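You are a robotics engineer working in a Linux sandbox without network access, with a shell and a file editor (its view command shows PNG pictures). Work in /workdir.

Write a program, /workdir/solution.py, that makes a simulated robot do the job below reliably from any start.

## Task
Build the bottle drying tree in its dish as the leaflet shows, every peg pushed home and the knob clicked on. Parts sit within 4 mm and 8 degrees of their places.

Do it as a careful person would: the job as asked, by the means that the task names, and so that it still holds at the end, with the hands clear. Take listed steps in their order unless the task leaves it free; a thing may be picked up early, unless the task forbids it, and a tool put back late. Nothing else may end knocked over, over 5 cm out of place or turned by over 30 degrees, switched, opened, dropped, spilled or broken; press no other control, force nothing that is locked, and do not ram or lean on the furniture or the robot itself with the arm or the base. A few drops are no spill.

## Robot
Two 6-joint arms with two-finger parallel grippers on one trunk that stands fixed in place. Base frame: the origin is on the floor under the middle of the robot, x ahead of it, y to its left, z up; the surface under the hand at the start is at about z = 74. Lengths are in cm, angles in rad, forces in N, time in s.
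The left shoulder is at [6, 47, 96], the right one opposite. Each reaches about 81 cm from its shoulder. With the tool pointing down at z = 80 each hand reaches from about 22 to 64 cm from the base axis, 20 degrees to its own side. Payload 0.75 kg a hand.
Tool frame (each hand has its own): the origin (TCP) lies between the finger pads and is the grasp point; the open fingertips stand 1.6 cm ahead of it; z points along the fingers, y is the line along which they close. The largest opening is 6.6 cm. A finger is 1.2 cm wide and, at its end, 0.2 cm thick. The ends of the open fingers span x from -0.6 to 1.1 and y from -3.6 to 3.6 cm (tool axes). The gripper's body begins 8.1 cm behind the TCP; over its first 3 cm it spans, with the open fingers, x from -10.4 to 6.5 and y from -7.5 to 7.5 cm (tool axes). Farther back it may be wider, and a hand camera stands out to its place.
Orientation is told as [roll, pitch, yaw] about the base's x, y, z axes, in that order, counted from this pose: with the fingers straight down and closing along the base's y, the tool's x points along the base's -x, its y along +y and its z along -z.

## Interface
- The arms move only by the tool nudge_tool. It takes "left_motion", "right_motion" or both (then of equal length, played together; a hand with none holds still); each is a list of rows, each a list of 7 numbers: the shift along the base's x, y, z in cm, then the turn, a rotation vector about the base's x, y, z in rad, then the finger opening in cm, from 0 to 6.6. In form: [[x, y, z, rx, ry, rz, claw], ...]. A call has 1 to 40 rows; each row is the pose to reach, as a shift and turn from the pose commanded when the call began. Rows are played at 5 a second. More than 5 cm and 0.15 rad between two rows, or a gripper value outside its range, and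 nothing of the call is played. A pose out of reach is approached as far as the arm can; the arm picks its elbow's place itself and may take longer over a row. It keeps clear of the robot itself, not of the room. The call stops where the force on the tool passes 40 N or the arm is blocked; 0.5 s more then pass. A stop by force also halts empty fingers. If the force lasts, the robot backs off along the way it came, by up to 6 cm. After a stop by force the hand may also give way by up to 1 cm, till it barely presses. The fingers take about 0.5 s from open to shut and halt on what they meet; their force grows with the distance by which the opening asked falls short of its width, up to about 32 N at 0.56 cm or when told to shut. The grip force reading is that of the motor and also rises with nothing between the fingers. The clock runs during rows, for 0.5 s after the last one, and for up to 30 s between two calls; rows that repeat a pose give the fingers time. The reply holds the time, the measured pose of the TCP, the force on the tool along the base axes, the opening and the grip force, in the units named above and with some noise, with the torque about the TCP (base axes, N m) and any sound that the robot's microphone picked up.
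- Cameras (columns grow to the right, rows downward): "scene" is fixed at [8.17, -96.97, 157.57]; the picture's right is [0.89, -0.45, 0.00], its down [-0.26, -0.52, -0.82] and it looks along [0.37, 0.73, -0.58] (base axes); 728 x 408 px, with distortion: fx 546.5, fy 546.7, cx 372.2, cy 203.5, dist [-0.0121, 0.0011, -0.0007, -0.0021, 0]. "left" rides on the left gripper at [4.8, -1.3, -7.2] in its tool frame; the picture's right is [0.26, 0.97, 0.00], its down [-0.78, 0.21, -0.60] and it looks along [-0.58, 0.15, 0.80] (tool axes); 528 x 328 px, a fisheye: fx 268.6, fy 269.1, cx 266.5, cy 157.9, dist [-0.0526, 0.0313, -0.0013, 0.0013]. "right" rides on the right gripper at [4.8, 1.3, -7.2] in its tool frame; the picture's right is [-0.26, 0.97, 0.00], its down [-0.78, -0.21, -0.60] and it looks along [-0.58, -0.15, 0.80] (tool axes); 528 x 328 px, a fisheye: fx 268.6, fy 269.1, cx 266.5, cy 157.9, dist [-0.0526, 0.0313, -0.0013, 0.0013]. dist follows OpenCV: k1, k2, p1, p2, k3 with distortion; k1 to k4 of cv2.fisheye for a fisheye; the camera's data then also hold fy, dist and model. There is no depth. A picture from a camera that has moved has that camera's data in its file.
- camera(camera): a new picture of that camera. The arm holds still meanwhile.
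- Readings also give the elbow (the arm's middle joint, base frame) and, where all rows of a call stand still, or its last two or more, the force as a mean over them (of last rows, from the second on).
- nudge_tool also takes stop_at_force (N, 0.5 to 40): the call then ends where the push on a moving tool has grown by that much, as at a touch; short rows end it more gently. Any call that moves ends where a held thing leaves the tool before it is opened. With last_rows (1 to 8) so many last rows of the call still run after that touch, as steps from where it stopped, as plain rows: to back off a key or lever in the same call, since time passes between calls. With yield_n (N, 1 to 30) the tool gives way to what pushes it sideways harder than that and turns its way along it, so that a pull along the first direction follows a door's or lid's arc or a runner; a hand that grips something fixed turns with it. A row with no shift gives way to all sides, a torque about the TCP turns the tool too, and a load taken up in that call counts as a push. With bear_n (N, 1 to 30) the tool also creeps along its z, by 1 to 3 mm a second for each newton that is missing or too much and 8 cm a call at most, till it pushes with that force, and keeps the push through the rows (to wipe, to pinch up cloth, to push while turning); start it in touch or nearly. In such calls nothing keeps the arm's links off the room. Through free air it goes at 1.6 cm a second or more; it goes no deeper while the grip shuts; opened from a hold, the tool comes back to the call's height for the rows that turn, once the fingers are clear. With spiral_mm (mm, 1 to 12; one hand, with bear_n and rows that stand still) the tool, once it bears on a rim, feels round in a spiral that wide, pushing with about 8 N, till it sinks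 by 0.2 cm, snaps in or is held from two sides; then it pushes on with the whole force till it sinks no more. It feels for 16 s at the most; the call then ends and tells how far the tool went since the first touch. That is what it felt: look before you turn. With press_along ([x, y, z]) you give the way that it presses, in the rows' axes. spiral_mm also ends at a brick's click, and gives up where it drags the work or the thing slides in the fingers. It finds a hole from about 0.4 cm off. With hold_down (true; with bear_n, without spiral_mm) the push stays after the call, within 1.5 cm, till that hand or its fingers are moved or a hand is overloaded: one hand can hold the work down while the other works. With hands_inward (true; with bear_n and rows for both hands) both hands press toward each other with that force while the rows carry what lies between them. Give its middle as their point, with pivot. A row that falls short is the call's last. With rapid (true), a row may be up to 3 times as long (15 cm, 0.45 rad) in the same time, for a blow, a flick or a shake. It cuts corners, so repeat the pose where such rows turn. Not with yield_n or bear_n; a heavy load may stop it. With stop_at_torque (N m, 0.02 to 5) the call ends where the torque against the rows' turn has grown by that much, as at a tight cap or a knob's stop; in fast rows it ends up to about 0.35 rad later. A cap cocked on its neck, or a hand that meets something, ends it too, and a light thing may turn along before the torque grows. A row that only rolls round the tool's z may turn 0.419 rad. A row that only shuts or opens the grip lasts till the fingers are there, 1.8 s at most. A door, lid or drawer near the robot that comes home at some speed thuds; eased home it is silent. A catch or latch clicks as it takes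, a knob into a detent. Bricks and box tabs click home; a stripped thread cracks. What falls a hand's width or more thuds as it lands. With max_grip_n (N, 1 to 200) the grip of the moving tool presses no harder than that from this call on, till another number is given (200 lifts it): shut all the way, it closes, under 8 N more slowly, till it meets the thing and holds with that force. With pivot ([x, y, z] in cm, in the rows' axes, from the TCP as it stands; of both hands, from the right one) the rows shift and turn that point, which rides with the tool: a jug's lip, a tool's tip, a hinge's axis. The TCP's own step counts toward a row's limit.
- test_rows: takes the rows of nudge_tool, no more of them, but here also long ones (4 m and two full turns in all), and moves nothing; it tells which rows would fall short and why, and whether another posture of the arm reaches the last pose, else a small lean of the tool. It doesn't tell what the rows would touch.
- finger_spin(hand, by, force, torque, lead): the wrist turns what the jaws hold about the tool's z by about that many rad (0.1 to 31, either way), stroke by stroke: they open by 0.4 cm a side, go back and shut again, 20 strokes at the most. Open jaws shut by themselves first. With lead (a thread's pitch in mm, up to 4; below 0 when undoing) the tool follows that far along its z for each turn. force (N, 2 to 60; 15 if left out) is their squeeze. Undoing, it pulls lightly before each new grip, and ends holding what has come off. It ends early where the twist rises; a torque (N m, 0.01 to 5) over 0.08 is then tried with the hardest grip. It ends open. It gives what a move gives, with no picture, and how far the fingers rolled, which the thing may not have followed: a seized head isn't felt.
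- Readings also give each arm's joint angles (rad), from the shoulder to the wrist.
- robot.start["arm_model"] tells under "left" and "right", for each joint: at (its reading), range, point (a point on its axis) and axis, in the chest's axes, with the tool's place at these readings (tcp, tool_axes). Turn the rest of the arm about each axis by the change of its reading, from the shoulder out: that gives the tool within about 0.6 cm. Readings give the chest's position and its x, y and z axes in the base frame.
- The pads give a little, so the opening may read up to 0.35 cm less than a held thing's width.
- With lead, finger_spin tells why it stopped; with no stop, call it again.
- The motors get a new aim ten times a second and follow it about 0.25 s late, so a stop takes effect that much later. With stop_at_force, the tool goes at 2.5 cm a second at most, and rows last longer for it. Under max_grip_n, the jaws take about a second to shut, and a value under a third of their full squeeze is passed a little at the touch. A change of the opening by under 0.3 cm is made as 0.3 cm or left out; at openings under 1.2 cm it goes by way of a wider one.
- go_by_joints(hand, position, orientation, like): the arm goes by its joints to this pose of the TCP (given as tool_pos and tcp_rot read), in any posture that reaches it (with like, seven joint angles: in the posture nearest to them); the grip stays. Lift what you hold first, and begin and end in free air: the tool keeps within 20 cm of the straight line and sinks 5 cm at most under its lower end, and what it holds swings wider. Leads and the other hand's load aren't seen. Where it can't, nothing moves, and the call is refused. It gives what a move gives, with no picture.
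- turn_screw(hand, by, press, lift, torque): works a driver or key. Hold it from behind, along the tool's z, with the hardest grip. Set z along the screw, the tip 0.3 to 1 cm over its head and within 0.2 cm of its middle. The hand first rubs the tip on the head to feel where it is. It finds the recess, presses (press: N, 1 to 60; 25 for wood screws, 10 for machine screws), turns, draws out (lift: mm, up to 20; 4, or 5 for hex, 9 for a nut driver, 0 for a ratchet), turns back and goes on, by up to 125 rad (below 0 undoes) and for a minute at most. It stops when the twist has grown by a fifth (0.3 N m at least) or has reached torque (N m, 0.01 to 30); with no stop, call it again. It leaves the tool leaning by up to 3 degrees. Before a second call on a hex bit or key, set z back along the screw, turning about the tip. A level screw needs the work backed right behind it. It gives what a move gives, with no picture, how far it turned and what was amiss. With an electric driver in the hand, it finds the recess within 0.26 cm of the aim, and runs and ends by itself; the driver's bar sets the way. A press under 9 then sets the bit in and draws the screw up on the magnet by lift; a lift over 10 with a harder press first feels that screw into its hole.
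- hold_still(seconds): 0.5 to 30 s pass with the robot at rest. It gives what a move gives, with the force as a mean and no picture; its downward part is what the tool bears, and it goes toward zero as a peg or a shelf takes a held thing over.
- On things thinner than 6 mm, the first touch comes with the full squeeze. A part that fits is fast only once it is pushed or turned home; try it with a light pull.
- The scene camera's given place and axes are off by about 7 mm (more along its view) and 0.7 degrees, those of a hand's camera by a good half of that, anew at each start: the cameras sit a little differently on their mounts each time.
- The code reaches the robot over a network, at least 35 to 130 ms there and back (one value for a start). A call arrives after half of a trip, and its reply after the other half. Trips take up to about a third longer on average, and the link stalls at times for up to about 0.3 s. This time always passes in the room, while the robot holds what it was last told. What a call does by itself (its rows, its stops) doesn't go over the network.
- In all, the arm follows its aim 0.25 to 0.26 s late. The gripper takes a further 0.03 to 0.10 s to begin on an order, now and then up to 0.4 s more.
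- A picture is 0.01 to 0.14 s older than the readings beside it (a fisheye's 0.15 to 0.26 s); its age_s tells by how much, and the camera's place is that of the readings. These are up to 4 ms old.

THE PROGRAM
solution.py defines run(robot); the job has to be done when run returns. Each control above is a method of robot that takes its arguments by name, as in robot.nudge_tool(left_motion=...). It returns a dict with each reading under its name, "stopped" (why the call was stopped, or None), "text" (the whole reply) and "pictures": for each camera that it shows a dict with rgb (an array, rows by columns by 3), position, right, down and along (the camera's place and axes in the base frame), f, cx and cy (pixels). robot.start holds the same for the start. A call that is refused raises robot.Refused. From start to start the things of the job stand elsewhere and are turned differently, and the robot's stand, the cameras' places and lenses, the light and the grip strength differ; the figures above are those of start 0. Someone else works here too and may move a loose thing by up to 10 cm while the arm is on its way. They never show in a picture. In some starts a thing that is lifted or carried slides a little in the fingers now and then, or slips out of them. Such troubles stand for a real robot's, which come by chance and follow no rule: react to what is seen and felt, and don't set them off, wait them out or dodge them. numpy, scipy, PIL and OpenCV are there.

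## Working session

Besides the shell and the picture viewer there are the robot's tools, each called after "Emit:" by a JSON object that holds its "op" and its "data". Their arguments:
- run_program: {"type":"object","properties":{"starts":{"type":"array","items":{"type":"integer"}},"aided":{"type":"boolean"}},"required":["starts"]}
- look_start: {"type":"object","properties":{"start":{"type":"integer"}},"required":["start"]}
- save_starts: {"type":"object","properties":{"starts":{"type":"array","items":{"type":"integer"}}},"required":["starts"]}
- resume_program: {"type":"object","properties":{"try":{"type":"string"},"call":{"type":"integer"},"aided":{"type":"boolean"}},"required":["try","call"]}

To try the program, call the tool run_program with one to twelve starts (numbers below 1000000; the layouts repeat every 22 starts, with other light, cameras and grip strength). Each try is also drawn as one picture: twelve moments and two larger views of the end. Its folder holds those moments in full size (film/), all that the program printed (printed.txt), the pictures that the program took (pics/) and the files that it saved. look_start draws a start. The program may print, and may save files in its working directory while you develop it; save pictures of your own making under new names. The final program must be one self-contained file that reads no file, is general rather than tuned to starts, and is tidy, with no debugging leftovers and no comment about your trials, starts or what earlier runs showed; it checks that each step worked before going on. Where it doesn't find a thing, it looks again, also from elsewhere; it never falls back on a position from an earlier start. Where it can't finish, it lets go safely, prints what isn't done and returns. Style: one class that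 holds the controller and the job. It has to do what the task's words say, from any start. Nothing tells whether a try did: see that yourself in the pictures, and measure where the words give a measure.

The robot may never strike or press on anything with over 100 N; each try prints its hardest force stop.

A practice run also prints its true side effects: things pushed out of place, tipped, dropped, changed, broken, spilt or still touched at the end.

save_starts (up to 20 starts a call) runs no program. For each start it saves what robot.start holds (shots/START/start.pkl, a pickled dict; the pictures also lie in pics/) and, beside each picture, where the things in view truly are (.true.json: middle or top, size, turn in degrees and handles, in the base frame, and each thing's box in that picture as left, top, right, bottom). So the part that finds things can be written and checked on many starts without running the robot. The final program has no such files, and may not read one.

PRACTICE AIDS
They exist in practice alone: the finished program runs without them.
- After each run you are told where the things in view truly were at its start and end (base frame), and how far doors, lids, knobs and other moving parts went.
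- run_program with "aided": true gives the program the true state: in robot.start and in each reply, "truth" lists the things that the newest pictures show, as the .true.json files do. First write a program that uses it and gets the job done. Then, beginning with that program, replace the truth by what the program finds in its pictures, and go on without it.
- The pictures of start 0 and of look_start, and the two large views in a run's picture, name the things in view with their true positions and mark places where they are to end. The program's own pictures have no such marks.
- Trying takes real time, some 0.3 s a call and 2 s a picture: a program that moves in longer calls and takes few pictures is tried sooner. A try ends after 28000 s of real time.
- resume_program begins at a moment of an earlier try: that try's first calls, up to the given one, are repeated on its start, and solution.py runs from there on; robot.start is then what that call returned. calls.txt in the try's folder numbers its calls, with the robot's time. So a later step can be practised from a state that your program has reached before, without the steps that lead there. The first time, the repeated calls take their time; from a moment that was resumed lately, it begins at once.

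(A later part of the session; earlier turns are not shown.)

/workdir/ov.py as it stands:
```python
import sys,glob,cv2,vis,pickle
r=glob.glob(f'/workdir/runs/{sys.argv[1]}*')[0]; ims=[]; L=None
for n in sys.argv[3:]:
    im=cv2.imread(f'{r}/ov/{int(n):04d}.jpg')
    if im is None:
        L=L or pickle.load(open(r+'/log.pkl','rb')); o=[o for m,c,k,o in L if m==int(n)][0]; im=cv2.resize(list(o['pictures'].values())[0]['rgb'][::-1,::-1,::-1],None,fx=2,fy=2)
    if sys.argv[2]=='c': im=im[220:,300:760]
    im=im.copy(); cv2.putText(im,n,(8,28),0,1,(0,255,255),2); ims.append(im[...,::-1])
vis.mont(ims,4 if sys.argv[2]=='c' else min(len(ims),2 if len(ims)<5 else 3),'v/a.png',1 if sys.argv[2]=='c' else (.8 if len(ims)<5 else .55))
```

```bash
cd /workdir && awk '/^\[445\]/,/^\[455\]/' runs/032_start14/det.txt | grep -v "^      " | cut -c1-330; grep "leave" runs/032_start14/dev.txt | tr '\n' ' '; rm -f v/a.png; python3 ov.py 032_start14 f 451 452 454 511
```

```text
[445]   press from (0.09 -0.13 1.98)(-0.04 0.17 1.82)
[445]   press True (0.09 -0.13 1.98)(-0.04 0.17 1.82) -> 21N (-0.16 -0.02 -0.26)(0.01 0.28 -0.48)
[447]   see l LOAD n142 sh0.65 su10 (0 -1 -0)(-0.09 -0.02 -0.25) | dish0 n110 sh0.97 r0.0 su1 d0.08 T(0.6 0.7 -0.1)y1 | hub13 n238 sh0.82 r0.0 su6 d0.09 T(0.7 0.6 -0.1)y1t1 | hub14 n188 sh0.82 r0.0 su2 d0.04 T(0.7 0.7 -0.1)y2t1 | hub15 n60 sh0.78 r0.0 su1 d0.01 T(0.7 0.8 -0.1)y2
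[448]   see r LOAD n115 sh0.80 su3 (-0 -1 0)(-0.12 -0.01 -0.10) | hub13 n144 sh0.76 r0.0 su5 d0.05 T(0.6 0.6 -0.1)y1t1 | hub14 n209 sh0.73 r0.0 su3 d0.03 T(0.6 0.7 -0.1)y2t1
[448]   leave -0.07 -0.35
[451]   see l dish0 n105 sh1.00 r0.0 su0 d0.03 T(0.6 0.7 -0.1)y1 | hub13 n243 sh0.80 r0.0 su3 d0.11 T(0.7 0.7 -0.1)y1 | hub14 n113 sh0.72 r0.0 su1 d0.04 T(0.7 0.7 -0.1)y2 | hub15 n41 sh0.78 r0.0 su1 d0.03 T(0.6 0.8 -0.1)y1
[452]   see r hub13 n303 sh0.74 r0.0 su2 d0.04 T(0.8 0.6 -0.1)y1 | hub14 n141 sh0.77 r0.0 su3 d0.04 T(0.7 0.6 -0.1)y2
[454]   see r dish0 n104 sh0.88 r0.0 su1 d0.23 T(0.8 0.7 -0.1)y1 | hub13 n259 sh0.76 r0.0 su6 d0.12 T(0.8 0.6 -0.1)y2 | hub14 n164 sh0.73 r0.0 su4 d0.01 T(0.8 0.6 -0.1)y1 | hub15 n89 sh0.62 r0.0 su1 d0.04 T(0.7 0.7 -0.1)y1
[454]   seat peg5(-0.01 -0.01 0.03) peg11(0.01 0.03 0.48) PROUD 
[454]   STEP t=815 real 1597
[454] assemble@454 l peg5 c0.3 r peg11 c0.3 t=815
[454]   take left peg5 lean 0.17 right peg11 lean 0.00
[456]   see l dish0 n36 sh1.00 r0.0 su1 d0.09 T(0.6 0.7 -0.1)y1 | hub13 n270 sh0.78 r0.0 su3 d0.11 T(0.7 0.6 -0.1)y2 | hub14 n95 sh0.79 r0.0 su3 d0.05 T(0.7 0.7 -0.1)y1
[458]   see r hub13 n287 sh0.84 r0.0 su2 d0.03 T(0.7 0.6 -0.1)y2 | hub14 n134 sh0.84 r0.0 su4 d0.03 T(0.7 0.6 -0.1)y1
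[461]   see l dish0 n48 sh1.00 r0.0 su1 d0.01 T(0.6 0.7 -0.1)y1 | hub13 n299 sh0.78 r0.0 su4 d0.03 T(0.7 0.7 -0.1)y2 | hub14 n136 sh0.85 r0.0 su2 d0.02 T(0.7 0.6 -0.1)y1
[462]   see r hub13 n286 sh0.72 r0.0 su3 d0.03 T(0.7 0.6 -0.1)y2 | hub14 n163 sh0.75 r0.0 su2 d0.01 T(0.7 0.6 -0.1)y2
[466]   grip [1.04, 1.04]
[466]   got l peg5 off (0.45 0.14 0.18) (0 0 -0) w 1.04
[466]     got r peg11 off (-0.07 -0.09 0.02) (0 -0 -0) w 1.04
[474]   press from (0.02 -0.15 0.04)(0.01 0.10 0.42)
[474]   press True (0.02 -0.15 0.04)(0.01 0.10 0.42) -> 24N (-0.25 -0.09 -0.61)(0.15 0.19 -0.53)
[476]   load left peg5 ['LOAD n146 sh0.75 su4 (-0 -6 1)(-0.56 0.11 -0.14)']
[476]   see l LOAD n146 sh0.75 su4 (-0 -6 1)(-0.56 0.11 -0.14) | dish0 n54 sh1.00 r0.0 su0 d0.02 T(0.6 0.7 -0.1)y1 | hub13 n224 sh0.69 r0.0 su9 d0.20 T(0.6 0.5 -0.1)y-3t1 | hub14 n166 sh0.87 r0.0 su3 d0.05 T(0.6 0.7 -0.1)y2t1
[477]   see r LOAD n112 sh0.70 su5 (0 -0 0)(-0.19 -0.03 -0.14) | hub13 n169 sh0.70 r0.0 su11 d0.05 T(0.6 0.5 -0.1)y-2t1 | hub14 n201 sh0.72 r0.0 su4 d0.03 T(0.6 0.6 -0.1)y2t1
[477]   leave -0.35 -0.39
[480]   see l dish0 n40 sh1.00 r0.0 su0 d0.01 T(0.6 0.7 -0.1)y1 | hub13 n269 sh0.78 r0.0 su2 d0.06 T(0.7 0.7 -0.1)y1 | hub14 n103 sh0.80 r0.0 su1 d0.03 T(0.6 0.7 -0.1)y1
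[481]   see r hub13 n307 sh0.75 r0.0 su3 d0.06 T(0.7 0.6 -0.1)y1 | hub14 n140 sh0.76 r0.0 su6 d0.05 T(0.6 0.6 -0.1)y1
[483]   see r dish0 n116 sh0.90 r0.0 su1 d0.29 T(0.8 0.8 -0.1)y2 | hub13 n259 sh0.76 r0.0 su5 d0.10 T(0.8 0.7 -0.1)y1 | Xpeg4 n41 sh0.24 r1.0 su1 d0.00  | hub14 n168 sh0.76 r0.0 su4 d0.05 T(0.8 0.7 -0.1)y1 | hub15 n99 sh0.74 r0.0 su2 d0.04 T(0.7 0.7 -0.1)y1
[483]   seat peg5(-0.00 0.00 -0.02) peg11(0.02 0.00 0.57) PROUD 
[483]   STEP t=862 real 1753
[483] assemble@483 l peg5 c0.3 r peg11 c0.3 t=862
[483]   take left peg5 lean 0.17 right peg11 lean 0.00
[485]   see l dish0 n36 sh0.97 r0.0 su1 d0.09 T(0.6 0.7 -0.1)y1 | hub13 n270 sh0.74 r0.0 su3 d0.10 T(0.7 0.7 -0.1)y1 | hub14 n96 sh0.70 r0.0 su1 d0.03 T(0.7 0.7 -0.1)y1
[487]   see r hub13 n284 sh0.77 r0.0 su1 d0.01 T(0.7 0.7 -0.1)y1 | hub14 n136 sh0.74 r0.0 su3 d0.03 T(0.7 0.6 -0.1)y1
[490]   see l dish0 n49 sh1.00 r0.0 su1 d0.02 T(0.6 0.7 -0.1)y2 | hub13 n302 sh0.75 r0.0 su4 d0.04 T(0.7 0.7 -0.1)y1 | hub14 n134 sh0.84 r0.0 su3 d0.02 T(0.7 0.7 -0.1)y1
[491]   see r hub13 n282 sh0.77 r0.0 su4 d0.02 T(0.7 0.7 -0.1)y1 | peg4 n46 sh0.67 r1.0 su15 d0.10 T(0.6 0.6 0.2) | hub14 n168 sh0.76 r0.0 su3 d0.01 T(0.6 0.6 -0.1)y1
[495]   grip [1.06, 1.04]
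[495]     got l peg5 off (0.15 0.24 0.06) (-0 -0 -0) w 1.06
[495]     got r peg11 off (-0.04 -0.01 0.08) (0 -0 0) w 1.04
[502]   press from (0.03 -0.27 0.03)(0.00 0.01 0.47)
[502]   press True (0.03 -0.27 0.03)(0.00 0.01 0.47) -> 21N (-0.17 0.01 -0.56)(0.07 0.05 -0.54)
[504]   load left peg5 ['LOAD n140 sh0.79 su3 (-0 -5 0)(-0.51 0.06 -0.29)']
[504]   see l LOAD n140 sh0.79 su3 (-0 -5 0)(-0.51 0.06 -0.29) | dish0 n61 sh0.97 r0.0 su0 d0.03 T(0.6 0.7 -0.1)y1 | hub13 n228 sh0.79 r0.0 su5 d0.12 T(0.6 0.7 -0.1)y1 | hub14 n177 sh0.89 r0.0 su3 d0.03 T(0.7 0.7 -0.1)y1
[505]   see r LOAD n110 sh0.74 su8 (0 -1 0)(-0.30 -0.07 -0.12) | hub13 n145 sh0.75 r0.0 su5 d0.04 T(0.6 0.7 -0.1)y1 | hub14 n202 sh0.71 r0.0 su7 d0.04 T(0.6 0.7 -0.1)y1
[505]   leave -0.15 -0.47
[508]   see l dish0 n61 sh0.98 r0.0 su0 d0.03 T(0.6 0.7 -0.1)y1 | hub13 n265 sh0.77 r0.0 su3 d0.10 T(0.7 0.7 -0.1)y-1 | hub14 n121 sh0.79 r0.0 su1 d0.03 T(0.7 0.7 -0.1)y2
[509]   see r hub13 n304 sh0.77 r0.0 su4 d0.02 T(0.8 0.6 -0.1)y0 | hub14 n139 sh0.73 r0.0 su3 d0.03 T(0.7 0.6 -0.1)y2
[511]   see r dish0 n114 sh0.90 r0.0 su1 d0.18 T(0.8 0.8 -0.1)y2 | hub13 n266 sh0.78 r0.0 su6 d0.12 T(0.8 0.7 -0.1)y1 | Xpeg4 n40 sh0.50 r1.0 su1 d0.00  | hub14 n165 sh0.72 r0.0 su3 d0.03 T(0.8 0.6 -0.1)y2 | hub15 n102 sh0.70 r0.0 su2 d0.04 T(0.7 0.7 -0.1)y1
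[511]   seat peg5(0.01 0.01 -0.02) peg11(0.02 0.01 0.45) PROUD 
[511]   STEP t=906 real 1890
[511]   take right hub13 lean 0.35
[514]   see r dish0 n51 sh0.94 r0.0 su0 d0.04 T(0.7 0.7 -0.1)y1 | hub13 n451 sh0.80 r0.0 su6 d0.07 T(0.8 0.7 -0.0)y1
[517]   see r dish0 n43 sh0.93 r0.0 su1 d0.00 T(0.7 0.7 -0.1)y1 | hub13 n507 sh0.76 r0.0 su4 d0.02 T(0.8 0.7 -0.0)y1
[521]   grip [1.5]
[521]     got r hub13 off (0.14 -0.08 0.11) (-0 0 0) w 1.5
[522]   mv hand -56.3 z0.21 w 1.51 f (2 2 -3) true yaws -164 102/z81.2 -37/t1/z86.7 -175/t1/z92.1
[523]   mv hand -42.8 z0.34 w 1.51 f (-3 -3 -1) true yaws -164 106/t2 -28/t2 -162/t1/z92.2
[524]   mv hand -51.0 z0.05 w 1.51 f (4 4 1) true yaws -164 105/t1 -33/t1 -170/t1
[525]   mv hand -48.6 z0.10 w 1.51 f (-1 -0 -2) true yaws -164 104/t1 -33/t2 -168/t2/z92.0
[526]   mv hand -48.4 z0.11 w 1.51 f (2 4 1) true yaws -164 105/t2 -32/t2 -168/t1/z92.0
[527]   mv hand -48.5 z0.05 w 2.92 f (-2 -2 -1) true yaws -164 105 -32 -167
[528]   mv hand -48.6 z4.41 w 2.92 f (-0 -0 -2) true yaws -164 105 -32 -167
[529]   see r dish0 n38 sh0.66 r0.0 su1 d0.55 T(0.7 0.7 -0.1)y-5 | hub13 n406 sh0.83 r0.0 su7 d0.23 T(0.8 0.6 -0.1)y1
[529] move@511 r lean 0.4 by -49 turned -75 (41.8 -3.2) T(0.8 0.6 -0.1)y1 true yaws -164 105 -32 -167
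[529]   STEP t=942 real 1965
[529]   take left peg6 lean 0.00 right peg12 lean 0.00
[531]   see l 
[533]   see r 
[536]   see l 
[537]   see r 
[541]   grip [1.04, 1.06]
[541]     got l peg6 off (0.03 -0.02 -0.02) (-0 -0 -0) w 1.04
[541]     got r peg12 off (0.11 -0.08 0.08) (0 0 -0) w 1.06
[541]   STEP t=960 real 1984
[542] assemble@541 l peg6 c0.1 r peg12 c0.1 t=962
[544]   see l LOAD n168 sh0.68 su2 (1 0 0)(-0.01 0.00 -0.10) | hub13 n219 sh0.76 r0.0 su28 d0.22 T(0.8 0.7 -0.1)y1 | hub14 n145 sh0.80 r0.0 su3 d0.04 T(0.6 0.8 -0.1)y1
[546]   see r LOAD n158 sh0.80 su5 (0 -2 0)(-0.20 0.03 0.13) | hub13 n224 sh0.81 r0.0 su6 d0.05 T(0.7 0.7 -0.1)y1 | hub14 n147 sh0.71 r0.0 su3 d0.03 T(0.6 0.7 -0.1)y1
[550]   see l LOAD n167 sh0.63 su2 (-0 -0 -0)(0.00 0.00 -0.03) | hub13 n207 sh0.79 r0.0 su7 d0.06 T(0.7 0.8 -0.1)y1 | hub14 n166 sh0.85 r0.0 su5 d0.02 T(0.5 0.8 -0.1)y1
[551]   see r LOAD n159 sh0.75 su2 (-0 0 -0)(0.06 0.04 -0.20) | dish0 n30 sh0.97 r0.0 su0 d0.01 T(0.5 0.7 -0.1)y-0 | hub13 n205 sh0.80 r0.0 su4 d0.01 T(0.7 0.8 -0.1)y1 | hub14 n175 sh0.71 r0.0 su3 d0.01 T(0.5 0.8 -0.1)y1
[554]   line_up (-0.20 -0.10 3.31)(0.13 0.14 3.19) (0.15 0.08 2.89)(0.11 -0.26 2.87) (0.03 -0.03 2.30)(-0.04 0.04 2.37) (0.02 -0.11 1.87)(-0.03 -0.09 1.91)
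[569]   press from (0.02 -0.11 1.87)(-0.03 -0.09 1.91)
[569]   press True (0.02 -0.11 1.87)(-0.03 -0.09 1.91) -> 24N (0.07 0.10 -0.36)(-0.04 -0.03 -0.40)
[571]   see l LOAD n146 sh0.78 su7 (0 -0 0)(-0.08 -0.01 -0.08) | hub13 n165 sh0.77 r0.0 su6 d0.17 T(0.6 0.8 -0.1)y2 | hub14 n194 sh0.81 r0.0 su2 d0.01 T(0.7 0.8 -0.1)y2
[572]   see r LOAD n132 sh0.77 su2 (1 -3 0)(-0.28 -0.12 -0.03) | hub13 n158 sh0.72 r0.0 su3 d0.06 T(0.5 0.9 -0.1)y2 | hub14 n203 sh0.72 r0.0 su3 d0.02 T(0.6 0.8 -0.1)y2
[572]   leave -0.28 -0.50
[575]   see l Xpeg11 n38 sh0.50 r1.0 su5 d0.00  | hub13 n305 sh0.75 r0.0 su4 d0.17 T(0.7 0.7 -0.1)y1 | Xpeg10 n31 sh0.00 r0.0 su1 d0.00  | hub14 n142 sh0.78 r0.0 su2 d0.03 T(0.6 0.8 -0.1)y1
[576]   see r hub13 n275 sh0.75 r0.0 su3 d0.01 T(0.7 0.8 -0.1)y1 | hub14 n137 sh0.69 r0.0 su4 d0.03 T(0.6 0.7 -0.1)y0
[576]   seat peg6(0.04 -0.00 0.12) peg12(0.02 -0.01 0.14) 
[576]   STEP t=1028 real 2235
[576]   take left hub13 lean 0.80
[579]   see l hub13 n287 sh0.89 r0.0 su3 d0.01 T(0.7 0.7 -0.1)y1
[582]   see l hub13 n358 sh0.91 r0.0 su2 d0.01 T(0.8 0.7 -0.1)y1
[586]   grip [1.5]
[586]   got l hub13 off (0.40 -0.01 0.27) (0 0 -0) w 1.5
[587]   mv hand 82.4 z0.31 w 1.54 f (-3 5 -5) true yaws -99 174/t1/z81.2 44/t1/z86.7 -89/t1/z92.1
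[588]   mv hand 68.3 z0.09 w 1.51 f (3 -4 -1) true yaws -99 171 36 -100/t1
[589]   mv hand 76.8 z0.19 w 1.51 f (-2 4 -1) true yaws -99 174 41 -92/t1/z92.0
[590]   mv hand 74.0 z0.08 w 1.51 f (2 -5 1) true yaws -99 173/t1 41/t1 -95/t1
[591]   mv hand 74.1 z0.12 w 1.51 f (-1 2 -1) true yaws -99 173 40 -95/t2/z92.0
[592]   mv hand 74.0 z0.22 w 2.92 f (0 2 0) true yaws -99 173 40 -95
[593]   mv hand 74.0 z3.07 w 2.92 f (4 -4 -1) true yaws -99 173 40 -95
[594]   see l hub13 n287 sh0.78 r0.0 su1 d0.03 T(0.6 0.8 -0.1)y2
[594] move@576 l lean 0.8 by 74 turned -4 (42.1 -2.9) T(0.6 0.8 -0.1)y2 true yaws -99 173 40 -95
[594]   STEP t=1065 real 2330
[594]   take right cup16 lean 0.50
[597]   see r cup16 n374 sh0.79 r0.0 su6 d0.01  | knob17 n74 sh0.95 r1.0 su4 d0.01 
[600]   see r cup16 n372 sh0.74 r0.0 su8 d0.01  | knob17 n80 sh0.95 r1.0 su2 d0.01 
[604]   grip [0.86]
[604]     got r cup16 off (0.10 -0.15 -0.10) (0 0 -0) w 0.86
[604]   STEP t=1087 real 2352
[607]   see r LOAD n298 sh0.74 su8 (-0 1 0)(-0.17 0.01 0.15)
[609]   key left -30
[612]   see r LOAD n299 sh0.76 su8 (-0 0 0)(0.00 0.01 -0.00)
[614]   key left -30
[615]   STEP t=1120 real 2394
[616] assemble@615 r cup16 c0.0 t=1121
[618]   see r LOAD n305 sh0.75 su8 (-0 0 0)(0.01 0.01 0.01) | hub13 n90 sh0.69 r0.0 su1 d0.04 T(0.8 0.7 -0.1)y1
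[620]   see l peg12 n61 sh0.62 r1.0 su12 d0.08 T(0.9 0.7 0.0) | hub13 n237 sh0.73 r0.0 su5 d0.06 T(0.8 0.7 -0.1)y1 | hub14 n71 sh0.76 r0.0 su2 d0.04 T(0.8 0.7 -0.1)y2 | cup16 n186 sh0.81 r0.0 su4 d0.00 
[621]   see r LOAD n302 sh0.74 su8 (0 -0 -0)(-0.01 -0.01 0.00) | hub13 n81 sh0.78 r0.0 su1 d0.00 T(0.8 0.7 -0.1)y1
[622]   see l Xpeg12 n65 sh0.49 r1.0 su5 d0.00  | hub13 n241 sh0.72 r0.0 su2 d0.03 T(0.8 0.7 -0.1)y1 | hub14 n69 sh0.64 r0.0 su1 d0.02 T(0.8 0.8 -0.1)y1 | cup16 n185 sh0.79 r0.0 su4 d0.00 
[626]   see r LOAD n305 sh0.72 su8 (-0 0 0)(0.01 0.01 -0.01) | hub13 n125 sh0.82 r0.0 su7 d0.03 T(0.8 0.7 -0.1)y1
[627]   see l hub13 n234 sh0.74 r0.0 su4 d0.02 T(0.8 0.7 -0.1)y1 | hub14 n67 sh0.69 r0.0 su1 d0.01 T(0.7 0.8 -0.1)y1 | cup16 n204 sh0.71 r0.0 su5 d0.00 
[630]   line_up (0.05 -0.10 2.66) (-0.06 0.08 2.13) (-0.01 -0.07 1.90) (-0.08 0.04 1.60)
[637]   press from (-0.08 0.04 1.60)
[637]   press True (-0.08 0.04 1.60) -> 4N (0.02 0.11 0.00)
[639]   see r LOAD n304 sh0.73 su10 (-0 1 0)(0.07 0.02 -0.05) | peg12 n120 sh0.57 r1.0 su16 d0.39 T(0.9 0.7 -0.1) | hub13 n122 sh0.86 r0.0 su16 d0.09 T(0.8 0.7 -0.1)y1t1
[640]   see l hub13 n165 sh0.72 r0.0 su7 d0.04 T(0.8 0.8 -0.1)y1t1 | hub14 n65 sh0.74 r0.0 su1 d0.02 T(0.6 0.7 -0.1)y1 | cup16 n201 sh0.76 r0.0 su4 d0.00 
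[640]   leave 0.06
[643]   see r cup16 n356 sh0.85 r0.0 su4 d0.19  | hub13 n106 sh0.88 r0.0 su4 d0.07 T(0.8 0.7 -0.1)y1
[644]   see l hub13 n163 sh0.70 r0.0 su4 d0.05 T(0.7 0.8 -0.1)y1 | cup16 n224 sh0.81 r0.0 su13 d0.10  | hub14 n67 sh0.73 r0.0 su2 d0.04 T(0.7 0.7 -0.1)y1
[644]   seat cup16(0.00 0.01 0.11) 
[644]   STEP t=1166 real 2474
[644]   take left knob17 lean 0.65
[646]   see l dish0 n196 sh0.89 r0.0 su1 d0.03 T(0.7 0.7 -0.1)y5 | hub15 n34 sh0.68 r0.0 su1 d0.02 T(0.8 0.7 -0.1)y4 | knob17 n102 sh0.85 r1.0 su2 d0.01 
[649]   see l dish0 n151 sh0.87 r0.0 su1 d0.02 T(0.7 0.6 -0.1)y6 | Xpeg9 n39 sh0.00 r0.0 su2 d0.00  | knob17 n120 sh0.83 r1.0 su2 d0.01 
[653]   grip [2.83]
[653]     got l knob17 off (0.14 0.06 -0.12) (-0 0 0) w 2.83
[653]   STEP t=1184 real 2486
[654] assemble@653 l knob17 c0.0 t=1185
[657]   see l LOAD n97 sh0.78 su2 (-0 0 0)(-0.11 0.04 0.04) | cup16 n82 sh1.00 r0.0 su0 d0.05 
[659]   see r hub13 n115 sh0.71 r0.0 su7 d0.05 T(0.8 0.6 -0.1)y2 | cup16 n228 sh0.78 r0.0 su6 d0.05  | knob17 n50 sh0.80 r1.0 su2 d0.00 
[660]   see l LOAD n98 sh0.78 su1 (0 0 -0)(0.02 -0.00 -0.03) | cup16 n81 sh0.99 r0.0 su1 d0.01 
[661]   see r hub13 n118 sh0.74 r0.0 su3 d0.02 T(0.8 0.6 -0.1)y2 | cup16 n229 sh0.81 r0.0 su2 d0.02  | knob17 n49 sh0.76 r1.0 su1 d0.00 
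[665]   see l LOAD n97 sh0.79 su1 (-0 -0 0)(-0.00 0.00 -0.01) | cup16 n275 sh0.80 r0.0 su12 d0.03 
[666]   see r hub13 n114 sh0.74 r0.0 su2 d0.01 T(0.8 0.6 -0.1)y2 | cup16 n228 sh0.80 r0.0 su2 d0.01  | knob17 n44 sh0.80 r1.0 su4 d0.00 
[669]   line_up (-0.09 -0.10 2.50) (-0.07 0.01 2.32) (-0.00 -0.05 1.85) (0.01 0.08 0.97)
[676]   !! None snap
[676]   press from (0.01 0.08 0.97)
[676]   press True (0.01 0.08 0.97) -> 18N (0.12 0.19 -0.05)
[678]   see l LOAD n96 sh0.81 su2 (-0 0 0)(-0.00 -0.00 -0.03) | cup16 n303 sh0.82 r0.0 su11 d0.31 
[679]   see r hub13 n103 sh0.78 r0.0 su3 d0.04 T(0.8 0.5 -0.1)y1t1 | cup16 n173 sh0.76 r0.0 su5 d0.03  | knob17 n40 sh0.93 r1.0 su6 d0.00 
[679]   leave 0.05
[682]   see l cup16 n238 sh0.81 r0.0 su11 d0.47  | knob17 n101 sh0.85 r1.0 su9 d0.16 
[683]   see r Xpeg12 n39 sh0.54 r1.0 su6 d0.00  | hub13 n108 sh0.77 r0.0 su4 d0.06 T(0.8 0.6 -0.1)y2 | cup16 n175 sh0.82 r0.0 su8 d0.06  | knob17 n55 sh0.93 r1.0 su1 d0.02 
[683]   seat knob17(0.02 0.03 -0.03) 
[685] END t=1238 real 2590 {'peg': 1} pegs 12 proud max 0.06 z(81.1 86.5 91.9) true yaws -99 173 39 -96 dish moved 0.5 -9
[118]   leave 0.16 [159]   leave 0.10 -0.01 [218]   leave 0.05 0.04 [256]   leave 0.19 [301]   leave -0.15 -0.10 [366]   leave -0.18 0.09 [403]   leave 0.16 [448]   leave -0.07 -0.35 [477]   leave -0.35 -0.39 [505]   leave -0.15 -0.47 [572]   leave -0.28 -0.50 [640]   leave 0.06 [679]   leave 0.05 
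```

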